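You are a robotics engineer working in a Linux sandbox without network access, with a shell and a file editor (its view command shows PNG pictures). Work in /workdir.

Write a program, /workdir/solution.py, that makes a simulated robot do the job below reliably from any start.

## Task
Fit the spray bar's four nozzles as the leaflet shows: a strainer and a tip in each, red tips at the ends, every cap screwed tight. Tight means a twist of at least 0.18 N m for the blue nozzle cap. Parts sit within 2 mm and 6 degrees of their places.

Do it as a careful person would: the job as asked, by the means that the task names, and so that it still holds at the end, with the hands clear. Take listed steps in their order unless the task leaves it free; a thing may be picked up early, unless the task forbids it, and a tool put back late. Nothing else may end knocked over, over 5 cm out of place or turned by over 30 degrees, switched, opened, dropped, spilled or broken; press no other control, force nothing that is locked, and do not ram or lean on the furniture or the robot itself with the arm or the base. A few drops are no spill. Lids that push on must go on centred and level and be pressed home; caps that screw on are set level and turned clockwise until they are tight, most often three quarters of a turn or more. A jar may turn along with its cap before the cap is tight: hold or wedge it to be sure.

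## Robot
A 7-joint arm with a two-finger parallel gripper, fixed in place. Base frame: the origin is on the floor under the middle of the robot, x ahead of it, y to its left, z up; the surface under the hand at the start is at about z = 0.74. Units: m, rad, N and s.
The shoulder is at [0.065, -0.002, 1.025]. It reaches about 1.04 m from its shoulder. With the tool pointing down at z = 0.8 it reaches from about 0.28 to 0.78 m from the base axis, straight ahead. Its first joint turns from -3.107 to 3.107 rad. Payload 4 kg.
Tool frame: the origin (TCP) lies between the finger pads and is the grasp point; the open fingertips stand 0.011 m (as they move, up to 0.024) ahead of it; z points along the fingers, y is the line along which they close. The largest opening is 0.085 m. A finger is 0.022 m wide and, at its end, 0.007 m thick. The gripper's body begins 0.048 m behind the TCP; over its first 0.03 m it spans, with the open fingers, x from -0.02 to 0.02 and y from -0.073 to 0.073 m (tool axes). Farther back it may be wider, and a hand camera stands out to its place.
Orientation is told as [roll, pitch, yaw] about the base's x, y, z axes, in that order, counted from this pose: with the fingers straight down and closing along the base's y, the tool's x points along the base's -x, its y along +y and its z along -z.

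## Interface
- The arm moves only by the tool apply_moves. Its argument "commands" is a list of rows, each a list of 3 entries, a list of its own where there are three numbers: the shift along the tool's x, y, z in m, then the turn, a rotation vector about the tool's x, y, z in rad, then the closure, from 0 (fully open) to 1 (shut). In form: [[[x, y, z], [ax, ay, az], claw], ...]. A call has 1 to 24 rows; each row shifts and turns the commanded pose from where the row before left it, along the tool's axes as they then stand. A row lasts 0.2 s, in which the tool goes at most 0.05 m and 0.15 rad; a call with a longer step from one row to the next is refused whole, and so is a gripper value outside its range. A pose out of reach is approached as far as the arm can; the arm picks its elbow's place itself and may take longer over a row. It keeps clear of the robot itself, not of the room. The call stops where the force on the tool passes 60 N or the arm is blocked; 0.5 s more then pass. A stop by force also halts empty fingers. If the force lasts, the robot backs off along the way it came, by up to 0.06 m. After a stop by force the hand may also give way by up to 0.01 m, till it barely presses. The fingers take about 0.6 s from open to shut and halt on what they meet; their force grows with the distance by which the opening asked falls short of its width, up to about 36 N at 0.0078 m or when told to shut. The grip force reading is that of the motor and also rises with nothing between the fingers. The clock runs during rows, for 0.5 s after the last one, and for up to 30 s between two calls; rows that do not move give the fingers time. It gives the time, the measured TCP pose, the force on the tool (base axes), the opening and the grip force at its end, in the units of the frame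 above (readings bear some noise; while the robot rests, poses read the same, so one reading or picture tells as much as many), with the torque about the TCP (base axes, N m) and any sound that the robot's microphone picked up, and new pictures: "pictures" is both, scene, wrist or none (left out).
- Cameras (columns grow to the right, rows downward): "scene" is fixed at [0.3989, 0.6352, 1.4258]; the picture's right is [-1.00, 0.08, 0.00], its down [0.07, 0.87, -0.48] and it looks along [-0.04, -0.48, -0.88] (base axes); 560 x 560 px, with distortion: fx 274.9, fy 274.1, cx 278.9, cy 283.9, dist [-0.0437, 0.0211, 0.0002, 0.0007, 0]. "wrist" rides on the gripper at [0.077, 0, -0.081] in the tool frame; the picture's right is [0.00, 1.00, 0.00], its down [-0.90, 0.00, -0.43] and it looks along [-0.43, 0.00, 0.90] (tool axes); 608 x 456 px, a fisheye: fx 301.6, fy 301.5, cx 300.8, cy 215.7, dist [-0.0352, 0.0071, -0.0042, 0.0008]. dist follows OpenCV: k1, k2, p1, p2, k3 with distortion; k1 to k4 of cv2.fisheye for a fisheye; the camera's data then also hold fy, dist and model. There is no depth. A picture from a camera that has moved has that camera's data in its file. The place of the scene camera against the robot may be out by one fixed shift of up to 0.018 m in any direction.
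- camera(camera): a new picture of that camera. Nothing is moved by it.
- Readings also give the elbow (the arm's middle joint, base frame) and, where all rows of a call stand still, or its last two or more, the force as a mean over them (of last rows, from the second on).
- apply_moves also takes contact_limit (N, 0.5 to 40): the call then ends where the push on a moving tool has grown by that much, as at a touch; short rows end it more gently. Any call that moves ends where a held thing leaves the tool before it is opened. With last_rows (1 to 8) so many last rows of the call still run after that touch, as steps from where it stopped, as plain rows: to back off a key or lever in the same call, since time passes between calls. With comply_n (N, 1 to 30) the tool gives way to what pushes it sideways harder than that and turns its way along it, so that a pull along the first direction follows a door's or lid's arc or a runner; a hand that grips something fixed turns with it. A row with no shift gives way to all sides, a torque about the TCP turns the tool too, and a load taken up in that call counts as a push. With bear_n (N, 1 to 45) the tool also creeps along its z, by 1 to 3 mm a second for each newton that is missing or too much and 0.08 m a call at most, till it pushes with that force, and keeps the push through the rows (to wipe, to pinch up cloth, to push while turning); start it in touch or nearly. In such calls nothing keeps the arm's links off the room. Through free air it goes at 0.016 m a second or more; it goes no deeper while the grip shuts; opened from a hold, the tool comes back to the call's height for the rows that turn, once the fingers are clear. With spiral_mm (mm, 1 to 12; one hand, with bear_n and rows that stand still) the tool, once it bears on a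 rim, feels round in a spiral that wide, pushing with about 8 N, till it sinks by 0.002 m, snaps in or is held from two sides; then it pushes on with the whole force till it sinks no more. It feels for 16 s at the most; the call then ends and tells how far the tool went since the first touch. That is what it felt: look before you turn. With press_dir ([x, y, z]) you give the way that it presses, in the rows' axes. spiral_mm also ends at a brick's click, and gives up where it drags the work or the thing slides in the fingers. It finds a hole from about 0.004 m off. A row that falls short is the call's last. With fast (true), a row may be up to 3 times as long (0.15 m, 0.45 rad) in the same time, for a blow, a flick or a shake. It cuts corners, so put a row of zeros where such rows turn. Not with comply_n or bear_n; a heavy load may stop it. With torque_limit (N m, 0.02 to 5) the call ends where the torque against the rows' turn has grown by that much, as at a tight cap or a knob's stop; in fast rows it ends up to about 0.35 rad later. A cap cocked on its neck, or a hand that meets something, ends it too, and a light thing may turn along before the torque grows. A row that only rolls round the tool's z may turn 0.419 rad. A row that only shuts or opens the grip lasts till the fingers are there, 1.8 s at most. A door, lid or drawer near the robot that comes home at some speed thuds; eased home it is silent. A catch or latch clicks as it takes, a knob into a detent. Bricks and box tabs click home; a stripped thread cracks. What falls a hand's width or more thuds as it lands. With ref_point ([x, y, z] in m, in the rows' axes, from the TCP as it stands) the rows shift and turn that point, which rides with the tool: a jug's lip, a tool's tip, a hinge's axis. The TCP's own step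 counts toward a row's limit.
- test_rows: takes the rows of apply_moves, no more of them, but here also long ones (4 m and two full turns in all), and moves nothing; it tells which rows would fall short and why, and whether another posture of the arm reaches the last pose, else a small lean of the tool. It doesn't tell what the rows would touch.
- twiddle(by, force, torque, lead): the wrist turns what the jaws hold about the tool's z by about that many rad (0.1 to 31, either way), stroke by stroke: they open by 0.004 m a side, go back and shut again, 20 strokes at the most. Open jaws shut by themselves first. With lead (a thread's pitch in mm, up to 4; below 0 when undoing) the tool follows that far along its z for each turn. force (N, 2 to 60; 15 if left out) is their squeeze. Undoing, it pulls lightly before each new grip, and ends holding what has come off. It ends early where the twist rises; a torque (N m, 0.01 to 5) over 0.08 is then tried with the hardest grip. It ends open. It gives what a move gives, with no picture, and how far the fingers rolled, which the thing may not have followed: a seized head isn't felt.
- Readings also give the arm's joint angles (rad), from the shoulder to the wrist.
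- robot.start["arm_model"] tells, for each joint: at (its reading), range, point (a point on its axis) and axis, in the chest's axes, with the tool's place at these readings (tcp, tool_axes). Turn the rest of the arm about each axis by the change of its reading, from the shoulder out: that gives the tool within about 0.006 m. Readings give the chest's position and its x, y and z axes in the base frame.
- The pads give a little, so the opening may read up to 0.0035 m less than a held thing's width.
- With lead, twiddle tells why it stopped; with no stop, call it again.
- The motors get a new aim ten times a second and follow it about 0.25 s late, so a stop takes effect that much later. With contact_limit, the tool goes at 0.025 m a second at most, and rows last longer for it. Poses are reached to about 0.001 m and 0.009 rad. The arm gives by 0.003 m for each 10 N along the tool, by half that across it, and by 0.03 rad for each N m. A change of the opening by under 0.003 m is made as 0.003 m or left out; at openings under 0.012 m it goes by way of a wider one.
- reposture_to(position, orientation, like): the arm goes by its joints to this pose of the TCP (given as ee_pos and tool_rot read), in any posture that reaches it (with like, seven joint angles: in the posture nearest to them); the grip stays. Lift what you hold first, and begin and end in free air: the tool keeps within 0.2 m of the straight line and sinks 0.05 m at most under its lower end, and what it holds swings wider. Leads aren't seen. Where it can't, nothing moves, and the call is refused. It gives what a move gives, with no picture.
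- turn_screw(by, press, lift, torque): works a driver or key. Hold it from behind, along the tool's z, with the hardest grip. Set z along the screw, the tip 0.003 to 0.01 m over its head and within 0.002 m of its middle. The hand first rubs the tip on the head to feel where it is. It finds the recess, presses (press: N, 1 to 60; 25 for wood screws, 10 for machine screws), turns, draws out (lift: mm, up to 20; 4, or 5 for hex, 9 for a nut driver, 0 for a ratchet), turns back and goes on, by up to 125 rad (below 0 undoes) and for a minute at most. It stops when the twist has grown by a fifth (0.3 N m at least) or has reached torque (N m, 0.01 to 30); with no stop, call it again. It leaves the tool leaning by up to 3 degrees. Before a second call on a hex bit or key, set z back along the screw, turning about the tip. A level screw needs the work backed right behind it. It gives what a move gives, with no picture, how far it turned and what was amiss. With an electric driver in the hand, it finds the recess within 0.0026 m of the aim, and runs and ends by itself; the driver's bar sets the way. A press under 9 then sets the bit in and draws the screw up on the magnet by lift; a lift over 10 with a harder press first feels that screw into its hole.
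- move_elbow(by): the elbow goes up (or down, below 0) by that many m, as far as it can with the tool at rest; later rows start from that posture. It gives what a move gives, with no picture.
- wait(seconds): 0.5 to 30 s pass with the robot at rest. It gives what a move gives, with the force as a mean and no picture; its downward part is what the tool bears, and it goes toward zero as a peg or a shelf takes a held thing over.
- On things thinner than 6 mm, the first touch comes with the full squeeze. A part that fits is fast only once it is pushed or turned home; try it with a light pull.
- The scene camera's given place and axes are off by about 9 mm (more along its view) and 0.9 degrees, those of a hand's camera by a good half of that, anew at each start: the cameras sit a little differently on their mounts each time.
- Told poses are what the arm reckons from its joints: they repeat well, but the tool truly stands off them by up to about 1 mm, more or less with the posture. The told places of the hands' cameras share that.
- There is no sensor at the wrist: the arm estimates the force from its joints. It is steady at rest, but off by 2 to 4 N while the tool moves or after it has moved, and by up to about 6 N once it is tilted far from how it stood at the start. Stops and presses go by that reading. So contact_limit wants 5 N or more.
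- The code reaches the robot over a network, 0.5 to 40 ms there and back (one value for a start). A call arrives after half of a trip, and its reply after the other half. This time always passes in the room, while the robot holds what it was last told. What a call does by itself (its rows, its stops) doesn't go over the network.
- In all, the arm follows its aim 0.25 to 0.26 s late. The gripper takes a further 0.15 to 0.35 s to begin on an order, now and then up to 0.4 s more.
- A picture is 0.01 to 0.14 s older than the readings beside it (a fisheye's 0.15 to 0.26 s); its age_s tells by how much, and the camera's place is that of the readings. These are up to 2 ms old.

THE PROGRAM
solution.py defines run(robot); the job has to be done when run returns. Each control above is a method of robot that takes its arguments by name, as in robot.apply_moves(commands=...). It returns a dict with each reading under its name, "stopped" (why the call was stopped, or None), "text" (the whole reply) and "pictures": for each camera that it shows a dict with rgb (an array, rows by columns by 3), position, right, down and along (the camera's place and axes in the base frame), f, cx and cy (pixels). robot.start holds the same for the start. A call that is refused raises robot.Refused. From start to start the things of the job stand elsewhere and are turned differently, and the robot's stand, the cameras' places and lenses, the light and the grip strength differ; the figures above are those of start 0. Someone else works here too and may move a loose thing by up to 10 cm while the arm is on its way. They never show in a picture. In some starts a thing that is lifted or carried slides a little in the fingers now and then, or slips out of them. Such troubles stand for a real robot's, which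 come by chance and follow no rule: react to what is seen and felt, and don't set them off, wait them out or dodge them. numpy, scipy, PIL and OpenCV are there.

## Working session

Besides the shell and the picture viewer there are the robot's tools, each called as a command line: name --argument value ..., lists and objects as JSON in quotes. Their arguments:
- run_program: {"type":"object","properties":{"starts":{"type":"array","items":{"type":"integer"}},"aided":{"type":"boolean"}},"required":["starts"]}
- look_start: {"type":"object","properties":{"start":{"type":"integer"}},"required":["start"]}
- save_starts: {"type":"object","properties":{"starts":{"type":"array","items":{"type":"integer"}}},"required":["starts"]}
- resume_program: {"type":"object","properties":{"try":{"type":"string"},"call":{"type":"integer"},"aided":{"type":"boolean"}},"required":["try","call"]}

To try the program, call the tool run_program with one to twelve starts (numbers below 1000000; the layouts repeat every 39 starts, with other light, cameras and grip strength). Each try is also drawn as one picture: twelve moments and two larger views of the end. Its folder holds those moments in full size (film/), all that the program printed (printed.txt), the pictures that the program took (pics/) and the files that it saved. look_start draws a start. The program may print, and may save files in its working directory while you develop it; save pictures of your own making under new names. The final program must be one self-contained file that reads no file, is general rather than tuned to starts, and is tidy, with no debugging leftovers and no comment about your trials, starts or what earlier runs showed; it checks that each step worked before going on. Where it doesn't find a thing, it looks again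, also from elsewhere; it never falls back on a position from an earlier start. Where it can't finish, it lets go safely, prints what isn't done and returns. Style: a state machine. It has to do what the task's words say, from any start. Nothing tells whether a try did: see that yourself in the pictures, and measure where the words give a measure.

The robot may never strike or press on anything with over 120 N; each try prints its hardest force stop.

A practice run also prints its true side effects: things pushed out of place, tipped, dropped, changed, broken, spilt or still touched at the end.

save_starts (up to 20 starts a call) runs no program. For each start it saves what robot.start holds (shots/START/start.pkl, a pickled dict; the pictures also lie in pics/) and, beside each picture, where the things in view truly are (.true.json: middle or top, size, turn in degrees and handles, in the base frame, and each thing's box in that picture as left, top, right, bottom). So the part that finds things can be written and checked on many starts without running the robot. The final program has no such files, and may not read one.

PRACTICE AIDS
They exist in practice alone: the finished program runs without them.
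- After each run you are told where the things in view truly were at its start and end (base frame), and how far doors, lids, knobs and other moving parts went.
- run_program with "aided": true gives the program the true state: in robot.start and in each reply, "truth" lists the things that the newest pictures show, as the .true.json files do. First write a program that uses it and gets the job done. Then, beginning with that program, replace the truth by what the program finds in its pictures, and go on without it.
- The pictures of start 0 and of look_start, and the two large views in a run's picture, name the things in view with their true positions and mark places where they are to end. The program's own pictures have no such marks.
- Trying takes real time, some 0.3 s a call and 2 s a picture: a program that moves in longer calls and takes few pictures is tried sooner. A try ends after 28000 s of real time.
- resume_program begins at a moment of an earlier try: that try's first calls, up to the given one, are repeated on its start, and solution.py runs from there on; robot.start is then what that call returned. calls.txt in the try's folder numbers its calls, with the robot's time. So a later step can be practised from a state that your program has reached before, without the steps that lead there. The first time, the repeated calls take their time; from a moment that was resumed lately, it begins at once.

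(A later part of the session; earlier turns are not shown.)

View /workdir/runs/009_start5/sheet.png

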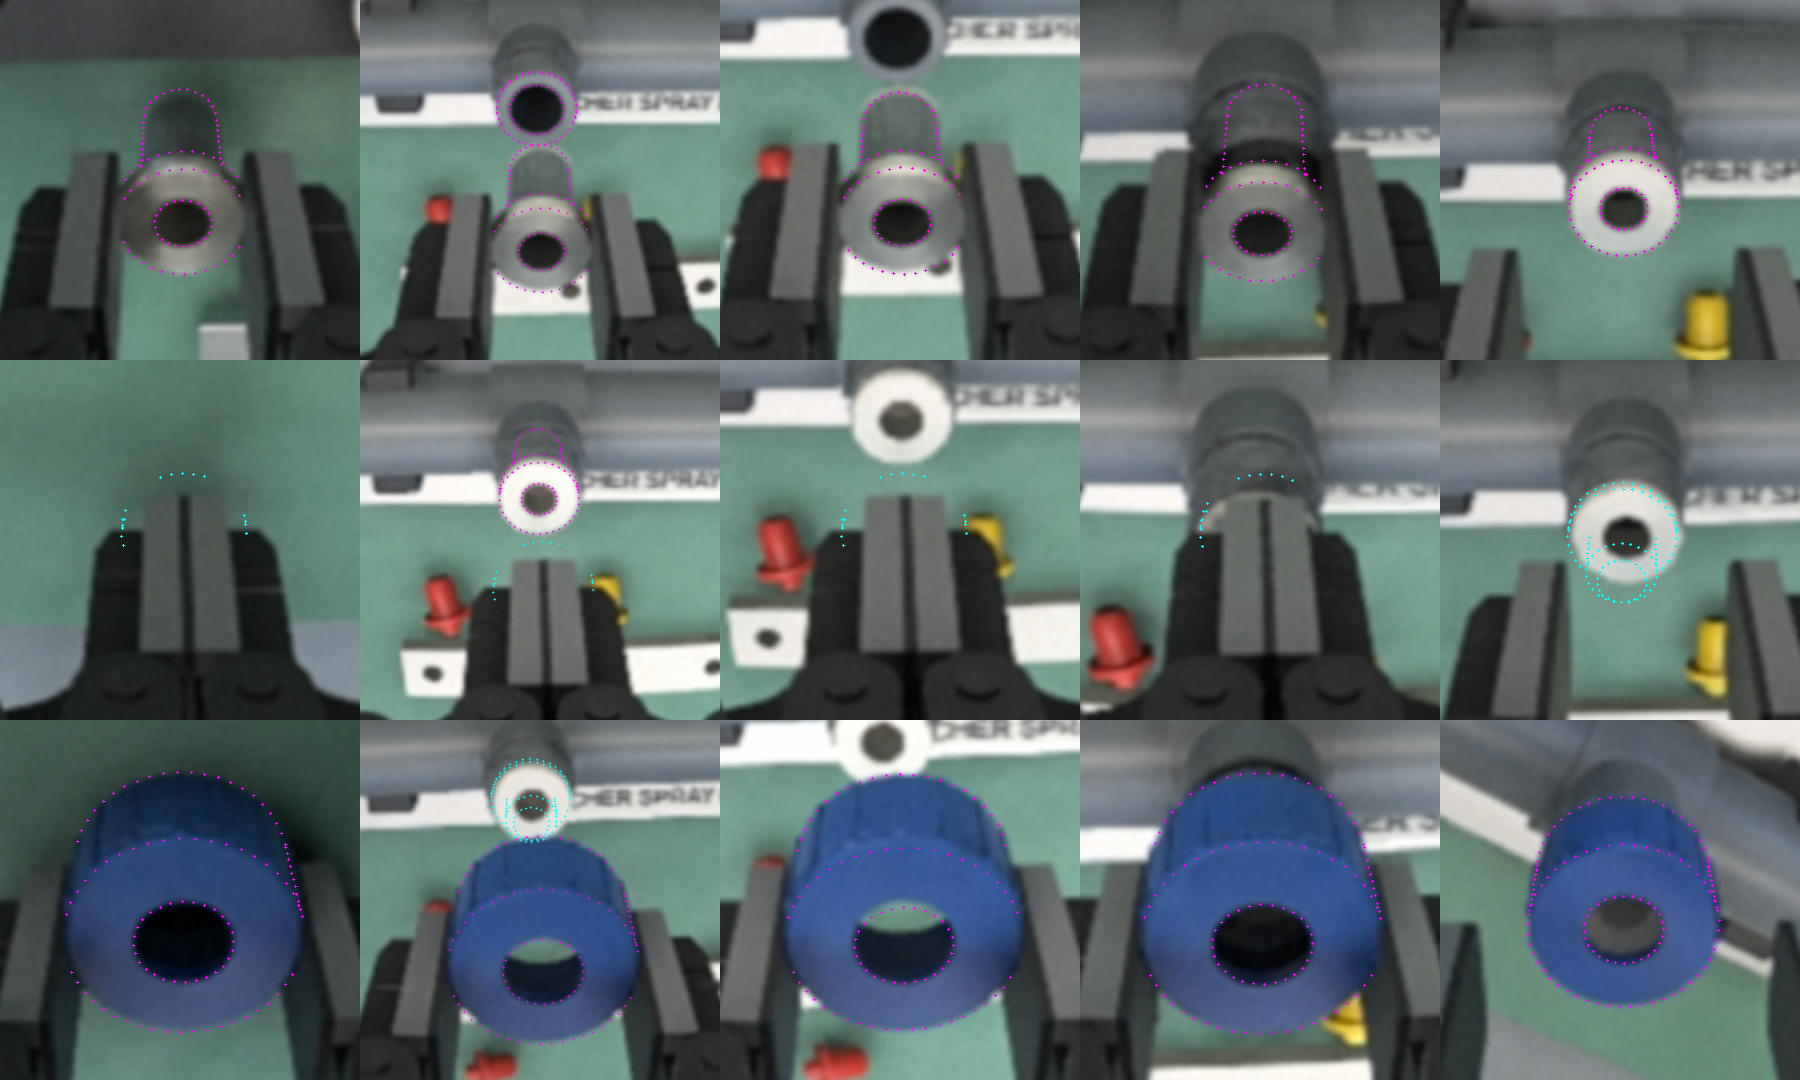

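```bash
cd /workdir; ls; ls src dev runs; cat src/10_geometry.py src/20_shapes.py
```

```text
dev
pics
runs
shots
solution.py
src
start0
dev:
base.py
cal1.py
cal5.pkl
dims.py
exp1.py
exp2.py
exp_common.py
fitdims.py
lay.py
lay2.py
mont.py
tile.py
v

runs:
002_start1
004_start5
005_start5
006_start5
007_start5
008_start5
009_start5

src:
10_geometry.py
20_shapes.py
30_view.py
50_arm.py
from dataclasses import dataclass, field

import cv2
import numpy as np
from scipy.ndimage import map_coordinates
from scipy.optimize import least_squares
from scipy.spatial.transform import Rotation

MM = 0.001
DEG = np.pi / 180
X, Y, Z = np.eye(3)
FINGERS_DOWN = np.diag([-1.0, 1.0, -1.0])


# ---------------------------------------------------------------- geometry

def norm(v):
    return np.linalg.norm(v, axis=-1)


def unit(v):
    return v / np.maximum(norm(v), 1e-12)[..., None]


def flat(v):
    return v * [1, 1, 0]


def at_height(point, z):
    return np.array([point[0], point[1], z])


def wrap(angle):
    return (angle + np.pi) % (2 * np.pi) - np.pi


def bearing(v):
    return np.arctan2(v[1], v[0])


def heading(azimuth, tilt=np.pi / 2):
    """Unit vector that leans from the vertical towards an azimuth."""
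    return np.array([np.cos(azimuth) * np.sin(tilt), np.sin(azimuth) * np.sin(tilt), np.cos(tilt)])


def angle_between(a, b):
    return np.arctan2(norm(np.cross(a, b)), a @ b)


def turn(rotvec):
    return Rotation.from_rotvec(rotvec).as_matrix()


def rotvec(rot):
    return Rotation.from_matrix(rot).as_rotvec()


def swing(a, b):
    """The shortest rotation that takes direction a to direction b."""
    return turn(unit(np.cross(a, b)) * angle_between(a, b))


def tool_rot(side, lean=0.0):
    """Tool axes with the camera towards azimuth `side`; a lean above 0 lifts the camera."""
    return turn(Z * (side + np.pi)) @ turn(Y * lean) @ FINGERS_DOWN


@dataclass
class Pose:
    pos: np.ndarray
    rot: np.ndarray

    def out(self, points):
        """From this frame into its parent."""
        return points @ self.rot.T + self.pos

    def into(self, points):
        """From the parent into this frame."""
        return (points - self.pos) @ self.rot

    def shifted(self, shift):
        return Pose(self.pos + shift, self.rot)


def box_distance(points, low, high):
    """Signed distance from points to an upright box."""
    over = np.maximum(low - points, points - high)
    return norm(np.maximum(over, 0)) + np.minimum(over.max(axis=-1), 0)


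# ---------------------------------------------------------------- the kit and the hand

class Shape:
    """A solid of revolution, given in mm as (height above its foot, radius) corners."""

    def __init__(self, corners, top_hole=0.0, foot_hole=0.0):
        self.corners = np.array(corners, float) * MM
        self.length = self.corners[-1, 0]
        self.radius = self.corners[:, 1].max()
        self.walls = [(a, b) for a, b in zip(self.corners, self.corners[1:]) if b[0] > a[0]]
        line = np.vstack([[0, 0], self.corners, [self.length, 0]])
        steps = unit(np.diff(line, axis=0))
        rings = [(*corner, *unit(before - after), False)
                 for corner, before, after in zip(self.corners, steps, steps[1:])
                 if before[0] * after[1] < before[1] * after[0]]
        rings += [(s, r * MM, 0, -1, True) for s, r in ((self.length, top_hole), (0, foot_hole)) if r]
        self.ring_points, self.ring_tangents, self.ring_outward, self.ring_holes = (
            np.concatenate(column) for column in zip(*(self._ring(*ring) for ring in rings)))

    @staticmethod
    def _ring(s, r, out_s, out_r, hole):
        angles = np.linspace(0, 2 * np.pi, int(12 + 2.5 * r / MM), endpoint=False)
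        radial = np.c_[np.cos(angles), np.sin(angles), 0 * angles]
        return (r * radial + s * Z, np.cross(Z, radial), out_r * radial + out_s * Z,
                np.full(len(angles), hole))

    def contains(self, points, skin=0.15 * MM):
        s, r = points[..., 2], np.hypot(points[..., 0], points[..., 1])
        inside = np.zeros(s.shape, bool)
        for (s0, r0), (s1, r1) in self.walls:
            inside |= (s > s0) & (s < s1) & (r < r0 + (r1 - r0) * (s - s0) / (s1 - s0) - skin)
        return inside & (s > skin) & (s < self.length - skin)

    def drop(self, tilt):
        """How far the lowest point lies under the middle of the foot at this tilt."""
        return (self.corners[:, 1] * np.sin(tilt) - self.corners[:, 0] * np.cos(tilt)).max()

    def edges(self, foot, axis, eye):
        """Edges seen from `eye`: points, tangents, outward directions, and which are
        on the outline and which on the rim of a hole."""
        height = (eye - foot) @ axis
        across = eye - foot - height * axis
        away = max(norm(across), 1e-6)
        frame = np.c_[across / away, np.cross(axis, across / away), axis]
        points, tangents, outward = [self.ring_points], [self.ring_tangents], [self.ring_outward]
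        for (s0, r0), (s1, r1) in self.walls:
            if r0 == r1 < away:
                along = np.arange(s0 + MM, s1 - 0.5 * MM, 1.8 * MM)[:, None]
                for sign in (-1, 1):
                    radial = np.array([r0 / away, sign * np.sqrt(1 - (r0 / away) ** 2), 0])
                    points.append(r0 * radial + along * Z)
                    tangents.append(np.tile(Z, (len(along), 1)))
                    outward.append(np.tile(radial, (len(along), 1)))
        points, tangents, outward = (np.vstack(a) for a in (points, tangents, outward))
        holes = np.r_[self.ring_holes, np.zeros(len(points) - len(self.ring_holes), bool)]
        sight = unit([away, 0, height] - points)
        reach = np.r_[0.6, 1.2, 2:34:1.5][:, None, None] * MM
        seen = ~self.contains(points + reach * sight).any(axis=0)
        outline = ~self.contains(points - reach * sight).any(axis=0) & ~holes
        return (foot + points[seen] @ frame.T, tangents[seen] @ frame.T, outward[seen] @ frame.T,
                outline[seen], holes[seen])


@dataclass(frozen=True, eq=False)
class Kind:
    name: str
    shape: Shape
    tint: tuple          # RGB weights that are high on the part and low around it
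    waist: float         # height on the part of its widest section
    grip_height: float   # where the fingertips end when it is held upright
    grip_width: float
    rests: tuple         # tilts at which it lies still on a flat top


TIP_SHAPE = Shape([(0, 3.4), (6, 3.4), (6, 9.75), (8.4, 9.75), (8.4, 5.9), (20.5, 5.9), (23, 4.1)])
TIP_RESTS = (0, 42 * DEG, 107 * DEG, np.pi)
RED_TIP = Kind("red tip", TIP_SHAPE, (1, -0.5, -0.5), 7.2 * MM, 11.5 * MM, 12 * MM, TIP_RESTS)
YELLOW_TIP = Kind("yellow tip", TIP_SHAPE, (0.5, 0.5, -1), 7.2 * MM, 11.5 * MM, 12 * MM, TIP_RESTS)
STRAINER = Kind("strainer", Shape([(0, 6.5), (26, 6.5), (26, 9.75), (31, 9.75)], top_hole=4.25),
                (), 28.5 * MM, 25 * MM, 19.5 * MM, (0, 83 * DEG, np.pi))
CAP = Kind("cap", Shape([(0, 15.9), (18.8, 15.9)], top_hole=6.6, foot_hole=11.5),
           (-0.5, -0.5, 1), 9.5 * MM, 4 * MM, 32 * MM, (0, 90 * DEG, np.pi))
NECK = Kind("nozzle", Shape([(0, 10.4), (1, 10.4)], top_hole=7.05), (), MM, 0, 0, (0,))

FULL_OPENING = 85 * MM


def fingertip_reach(opening):
    """How far the fingertips stand ahead of the TCP."""
    link = 57 * MM
    return 24.3 * MM - link + np.sqrt(link ** 2 - (opening / 2 - 5 * MM) ** 2)


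def hand_boxes(opening):
    """The hand as boxes (low corner, high corner) in the tool frame, finger pads first."""
    y, z = opening / 2 / MM, fingertip_reach(opening) / MM
    fingers = [[(-11, y, z - 38), (11, y + 7.5, z)],
               [(-13.5, y + 2, z - 45), (13.5, y + 16, z - 22)],
               [(-19.5, y + 4, -78), (19.5, y + 33, z - 38)]]
    boxes = []
    for (x0, y0, z0), (x1, y1, z1) in fingers:
        boxes += [[(x0, y0, z0), (x1, y1, z1)], [(x0, -y1, z0), (x1, -y0, z1)]]
    boxes += [[(-20, -y - 30, -80), (20, y + 30, -48)],
              [(-38, -45, -150), (38, 45, -78)],
              [(55, -25, -125), (108, 25, -68)],
              [(30, -47, -180), (85, 47, -125)],
              [(-68, -25, -140), (-35, 25, -85)],
              [(-46, -46, -350), (46, 46, -150)]]
    return np.array(boxes) * MM


@dataclass(eq=False)
class Part:
    kind: Kind
    foot: np.ndarray
    axis: np.ndarray
    score: float = 0.0

    @property
    def tilt(self):
        return angle_between(self.axis, Z)

    @property
    def middle(self):
        return self.at(self.kind.shape.length / 2)

    @property
    def top(self):
        return self.at(self.kind.shape.length)

    @property
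    def lowest(self):
        return self.foot[2] - self.kind.shape.drop(self.tilt)

    def at(self, height):
        return self.foot + height * self.axis

    def out_of(self, frame):
        return Part(self.kind, frame.out(self.foot), frame.rot @ self.axis, self.score)

    def into(self, frame):
        return Part(self.kind, frame.into(self.foot), self.axis @ frame.rot, self.score)
```

```bash
cd /workdir; cat src/30_view.py src/50_arm.py dev/exp_common.py dev/exp2.py
```

```text
# ---------------------------------------------------------------- seeing

NOMINAL_MOUNT = Pose(np.array([0.077, 0.0, -0.081]), turn(-25.5 * DEG * Y) @ turn(90 * DEG * Z))


class View:
    """A picture of the hand camera, and where the hand was when it was taken."""

    def __init__(self, picture, tool, opening, mount):
        self.rgb = cv2.GaussianBlur(np.asarray(picture["rgb"], np.float32), (0, 0), 0.6)
        self.focal = np.array([picture["f"], picture["fy"]])
        self.centre = np.array([picture["cx"], picture["cy"]])
        self.bend = np.r_[np.asarray(picture["dist"])[3::-1], 1.0]
        self.tool, self.opening = tool, opening
        self.remount(mount)

    def remount(self, mount):
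        self.camera = Pose(self.tool.out(mount.pos), self.tool.rot @ mount.rot)
        self.eye = self.camera.pos

    def project(self, points):
        p = self.camera.into(points)
        angle = np.arctan2(norm(p[..., :2]), p[..., 2])
        radius = angle * np.polyval(self.bend, angle ** 2)
        return self.centre + self.focal * radius[..., None] * unit(p[..., :2])

    def rays(self, pixels):
        p = (pixels - self.centre) / self.focal
        angle = radius = norm(p)
        for _ in range(6):
            angle = radius / np.polyval(self.bend, angle ** 2)
        local = np.concatenate([np.sin(angle)[..., None] * unit(p), np.cos(angle)[..., None]], -1)
        return local @ self.camera.rot.T

    def on_level(self, pixels, z):
        """Where the lines of sight through these pixels meet the height z."""
        rays = self.rays(pixels)
        return self.eye + rays * ((z - self.eye[2]) / np.minimum(rays[..., 2:], -0.02))

    def sample(self, pixels):
        grid = np.asarray(pixels, np.float32)
        return cv2.remap(self.rgb, grid[..., 0], grid[..., 1], cv2.INTER_CUBIC,
                         borderMode=cv2.BORDER_REPLICATE)

    def shows(self, points, margin=0.5 * MM):
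        """Which points are in the picture and not behind the hand."""
        pixels = self.project(points)
        size = np.array(self.rgb.shape[1::-1])
        framed = ((pixels > 4) & (pixels < size - 5)).all(axis=-1) & (norm(pixels - self.centre) < 295)
        eye = self.tool.into(self.eye)
        sight = self.tool.into(points) - eye
        sight[np.abs(sight) < 1e-9] = 1e-9
        for low, high in hand_boxes(self.opening)[:7]:
            near, far = (low - margin - eye) / sight, (high + margin - eye) / sight
            enter, leave = np.minimum(near, far).max(axis=-1), np.maximum(near, far).min(axis=-1)
            framed &= ~((enter < leave) & (enter > 0) & (enter < 1))
        return framed


@dataclass
class Edges:
    """Points of a model, each matched with the nearest clear edge in one picture."""
    points: np.ndarray
    normals: np.ndarray
    found: np.ndarray
    miss: np.ndarray
    weight: np.ndarray
    holes: np.ndarray


def match_edges(part, view, reach):
    """Searches `reach` pixels to both sides of every edge that the part should show."""
    points, tangents, outward, outline, holes = part.kind.shape.edges(part.foot, part.axis, view.eye)
    use = view.shows(points)
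    if part.kind.tint:
        use &= outline | holes
    if use.sum() < 12:
        return None
    points, tangents, outward, holes = points[use], tangents[use], outward[use], holes[use]
    pixels = view.project(points)
    normals = unit(view.project(points + 0.1 * MM * tangents) - pixels)[:, ::-1] * [1, -1]
    normals *= np.sign(((view.project(points + 0.1 * MM * outward) - pixels) * normals).sum(1))[:, None]
    offsets = np.arange(-np.ceil(reach) - 1.5, np.ceil(reach) + 1.6, 0.5)
    colours = view.sample(pixels[:, None] + offsets[:, None] * normals[:, None])
    fall = colours[:, :-2] - colours[:, 2:]
    strength = fall @ np.array(part.kind.tint) if part.kind.tint else norm(fall) / np.sqrt(3)
    strength[holes] = fall[holes].mean(axis=2)
    offsets = offsets[1:-1]
    peaks = (strength[:, 1:-1] >= strength[:, :-2]) & (strength[:, 1:-1] >= strength[:, 2:])
    merit = peaks * np.maximum(strength[:, 1:-1], 0) * np.exp(-0.5 * (offsets[1:-1] / reach) ** 2)
    rows, best = np.arange(len(points)), merit.argmax(axis=1) + 1
    before, peak, after = (strength[rows, best + k] for k in (-1, 0, 1))
    miss = offsets[best] + 0.25 * np.clip((before - after) / np.minimum(before - 2 * peak + after, -1e-6), -1, 1)
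    contrast = peak / (colours.mean(axis=(1, 2)) + 30)
    weight = np.clip((contrast - 0.02) / 0.06, 0, 1) * (merit.max(axis=1) > 0)
    return Edges(points, normals, pixels + miss[:, None] * normals, miss, weight, holes)


def fit(start, views, reaches=(6, 4, 2.5, 1.5, 1.2), spread=(8, 8, 8), sway=20 * DEG, frame=np.eye(3)):
    """Moves a part until its edges lie on those in the pictures. `spread` (mm, along the
    axes of `frame`) and `sway` say how far it may be from `start`. The score tells which
    share of its edges was found."""
    part = Part(start.kind, start.foot, start.axis)
    pivot = start.kind.waist
    stiffness = np.zeros((6, 6))
    stiffness[:3, :3] = frame / (np.array(spread) * MM) ** 2 @ frame.T
    stiffness[3:, 3:] = frame / (np.ones(3) * sway) ** 2 @ frame.T
    for reach in reaches:
        moved = np.r_[part.at(pivot) - start.at(pivot), np.cross(start.axis, part.axis)]
        normal, pull, hits = stiffness.copy(), -stiffness @ moved, []
        for view in views:
            edges = match_edges(part, view, reach)
            if edges is None:
                continue
            base = view.project(edges.points)
            slope = np.stack([((view.project(edges.points + 0.1 * MM * e) - base) * edges.normals).sum(1)
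                              for e in (X, Y, Z)], 1) / (0.1 * MM)
            rows = np.c_[slope, np.cross(edges.points - part.at(pivot), slope)]
            weight = edges.weight / (1 + (2.5 * edges.miss / reach) ** 2) / max(reach / 2, 1) ** 2
            normal += rows.T * weight @ rows
            pull += rows.T * weight @ edges.miss
            hits.append(edges.weight * np.exp(-0.5 * (edges.miss / 0.9) ** 2))
        if not hits:
            return Part(start.kind, start.foot, start.axis)
        step = np.linalg.solve(normal, pull)
        axis = turn(step[3:]) @ part.axis
        part = Part(part.kind, part.at(pivot) + step[:3] - pivot * axis, axis, np.concatenate(hits).mean())
    return part


# ---------------------------------------------------------------- moving

class Arm:
    """Turns poses into the robot's rows and keeps track of what it was last told."""

    def __init__(self, robot):
        self.robot = robot
        self.reading = robot.start
        self.aim = self.pose
        self.claw = 0.0
        self.mount = NOMINAL_MOUNT

    @property
    def pose(self):
        rot = Rotation.from_euler("xyz", self.reading["tool_rot"]).as_matrix() @ FINGERS_DOWN
        return Pose(np.array(self.reading["ee_pos"], float), rot)

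    @property
    def opening(self):
        return self.reading["width"]

    def note(self, reading):
        """Takes over the readings of a call that chose its own way."""
        self.reading = reading
        self.aim = self.pose

    def rows(self, start, goal, pace):
        spin = rotvec(start.rot.T @ goal.rot)
        shift = goal.pos - start.pos
        count = max(1, int(np.ceil(max(norm(shift) / pace, norm(spin) / 0.14))))
        return [[(shift @ start.rot @ turn(spin * i / count) / count).tolist(), (spin / count).tolist(), self.claw]
                for i in range(count)]

    def still(self, count):
        return [[[0, 0, 0], [0, 0, 0], self.claw]] * count

    def move(self, *goals, pace=30 * MM, settle=0, **options):
        """Goes straight from pose to pose; False if it was stopped on the way."""
        rows = []
        for start, goal in zip((self.aim,) + goals, goals):
            rows += self.rows(start, goal, pace)
        rows += self.still(settle)
        for first in range(0, len(rows), 24):
            self.reading = self.robot.apply_moves(commands=rows[first:first + 24], pictures="none", **options)
            if self.reading["stopped"]:
                self.aim = self.pose
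                return False
        self.aim = goals[-1]
        return True

    def grip(self, opening):
        self.claw = float(np.clip(1 - opening / FULL_OPENING, 0, 1))
        self.reading = self.robot.apply_moves(commands=self.still(2), pictures="none")

    def look(self):
        self.reading = self.robot.apply_moves(commands=self.still(2), pictures="wrist")
        return self.view()

    def view(self):
        return View(self.reading["pictures"]["wrist"], self.pose, self.opening, self.mount)


import pickle
np.set_printoptions(precision=2,suppress=True,linewidth=200)
def draw(view,parts,half=60,sc=3):
    im=cv2.resize(view.rgb[:,:,::-1].clip(0,255).astype(np.uint8),None,fx=sc,fy=sc,interpolation=cv2.INTER_CUBIC); allp=[]
    for p in parts:
        P,T,O,sil,hole=p.kind.shape.edges(p.foot,p.axis,view.eye); k=view.shows(P); uv=view.project(P); allp.append(uv)
        for q in uv[k]: cv2.circle(im,tuple(np.round((q+.5)*sc-.5).astype(int).tolist()),1,(255,0,255) if p.kind is not RED_TIP else (255,255,0),-1)
    if not half: return im
    a=np.vstack(allp); m=((a.max(0)+a.min(0))/2).astype(int); m=np.clip(m,half,[608-half,456-half])
    return im[(m[1]-half)*sc:(m[1]+half)*sc,(m[0]-half)*sc:(m[0]+half)*sc]
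def show(p): return '%s foot %s tilt %.1f az %.0f sc %.2f'%(p.kind.name,p.foot*1000,p.tilt/DEG,bearing(p.axis)/DEG,p.score)
def say(a,tag): r=a.reading; print(tag,np.array(r['ee_pos'])*1000,'F',r['wrist_force'],'T',r['torque'],'w',r['width'],r['grasp_force'],'stop:',r['stopped'],'t',r['clock'])
def run(robot):
    a=Arm(robot)
    x=np.array([2.567,-2.137,-9.457,-12.056,-0.508,7.092])/1000
    a.mount=Pose(np.array([.07664,0,-.08138])+x[:3],NOMINAL_MOUNT.rot@turn(x[3:]))
    side=45*DEG; R=tool_rot(side)
    a.note(robot.reposture_to(position=[.46,.35,.95],orientation=Rotation.from_matrix(R@FINGERS_DOWN).as_euler('xyz').tolist(),like=[.7,.5,0,1.3,0,1.3,0]))
    a.aim=Pose(np.array([.46,.35,.95]),R)
    noz=Part(NECK,np.array([.4641,.4223,.8253]),Z); ims=[]
    target=noz; n=[0]
    def look(tag):
        v=a.look(); n[0]+=1; pickle.dump((a.reading['pictures']['wrist'],a.pose.pos,a.pose.rot,a.opening),open('v%02d_%s.pkl'%(n[0],tag),'wb')); return v
    for kind,xy,seat in((STRAINER,(.315,.508),-26),(RED_TIP,(.264,.368),-1),(CAP,(.662,.122),-8)):
        p=Part(kind,np.array([*xy,.746]),Z); Rp=tool_rot(side+(np.pi/2 if kind is STRAINER else 0))
        w=kind.grip_width; reach=fingertip_reach(w)
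        a.move(Pose(at_height(a.aim.pos,.9),a.aim.rot),Pose(at_height(p.foot,.9),Rp)); a.grip(w+.022)
        a.move(Pose(at_height(p.foot,.84)-0.04*Rp[:,0],Rp)); v1=look('a')
        a.move(Pose(p.top+(reach+.012)*Z,Rp)); v2=look('b')
        p=fit(p,[v1,v2],sway=.002); print(show(p))
        a.move(Pose(p.at(kind.grip_height)+reach*Z,Rp),pace=.006,settle=2,contact_limit=8); say(a,'down')
        a.grip(0); say(a,'grip'); v=look('grip'); h=p.into(a.pose); q=fit(p,[v],spread=(3,1,.1),sway=.002,frame=a.pose.rot); print('pred',show(h),'\nseen',show(q.into(a.pose))); ims.append(draw(v,[q]))
        h=q.into(a.pose); h0=h
        a.move(Pose(at_height(a.aim.pos,.92),Rp),Pose(at_height(noz.foot,.92),R))
        over=lambda dz,d=(0,0): Pose(noz.top+dz*Z-R@h.foot+R@[d[0]*MM,d[1]*MM,0],R)
        hov=.030+(.005 if kind is RED_TIP else .028 if kind is CAP else 0)
        def inhand(v):
            q=fit(h0.out_of(a.pose),[v],spread=(3,1,.1),sway=.002,frame=a.pose.rot); print('held',show(q.into(a.pose)))
            f=fit(h0.out_of(a.pose),[v],spread=(3,1,3),sway=.2,frame=a.pose.rot); print('   free',show(f.into(a.pose))); return q,f
        a.move(over(hov)); v=look('hover'); q,_=inhand(v); h=q.into(a.pose)
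        t=fit(target,[v],spread=(3,3,.1),sway=.002); print('target',show(t)); ims.append(cv2.resize(draw(v,[q,t],75,3),(360,360),interpolation=cv2.INTER_AREA))
        noz.foot[:2]=t.foot[:2]
        z0={STRAINER:0,RED_TIP:.005,CAP:.0055}[kind]
        for d in [(0,0),(.6,.6),(-.6,-.6),(1,0),(-1,0),(0,1),(0,-1),(1,1),(-1,1),(0,2),(0,-2),(2,0),(-2,0)]:
            a.move(over(z0+.003,d),settle=2); e=(h.out_of(a.pose).foot-noz.top)@R*1000; f0=np.array(a.reading['wrist_force'])
            a.move(over(z0-.003,d),pace=.002,settle=2); e2=(h.out_of(a.pose).foot-noz.top)@R*1000
            print(d,'before',e[:2],'after',e2[:2],'lag %.1f'%(-e2[2]-z0*1000+3),'dF',(a.reading['wrist_force']-f0)@R)
            a.move(over(z0+.003,d))
        a.move(over(hov)); v=look('tapped'); _,f=inhand(v); ims.append(draw(v,[f]))
        a.move(over(z0+.002,(1.2,1.2)),settle=2)
        r=robot.apply_moves(commands=a.still(3),bear_n=8,spiral_mm=3,pictures='none'); a.note(r); print([l for l in r['text'].split('\n') if l.split(':')[0] not in('elbow','chest position','chest axes','joint angles')],(h.out_of(a.pose).foot-noz.top)@R*1000)
        v=look('spiral'); _,f=inhand(v); ims.append(draw(v,[f]))
        if kind is CAP:
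            r=robot.twiddle(by=12,force=30,torque=0.25,lead=1.5); a.note(r);  print([l for l in r['text'].split('\n') if l.split(':')[0] not in('elbow','chest position','chest axes')])
        a.grip(w+.012); a.move(a.aim.shifted(.03*Z)); v=look('placed')
        q=fit(Part(kind,noz.top+seat*MM*Z,Z),[v],spread=(.3,.3,8),sway=.002); print('placed',show(q)); ims.append(draw(v,[q])); target=q
    cv2.imwrite('sheet.png',np.vstack([np.hstack(ims[i:i+5]) for i in(0,5,10)]))
```

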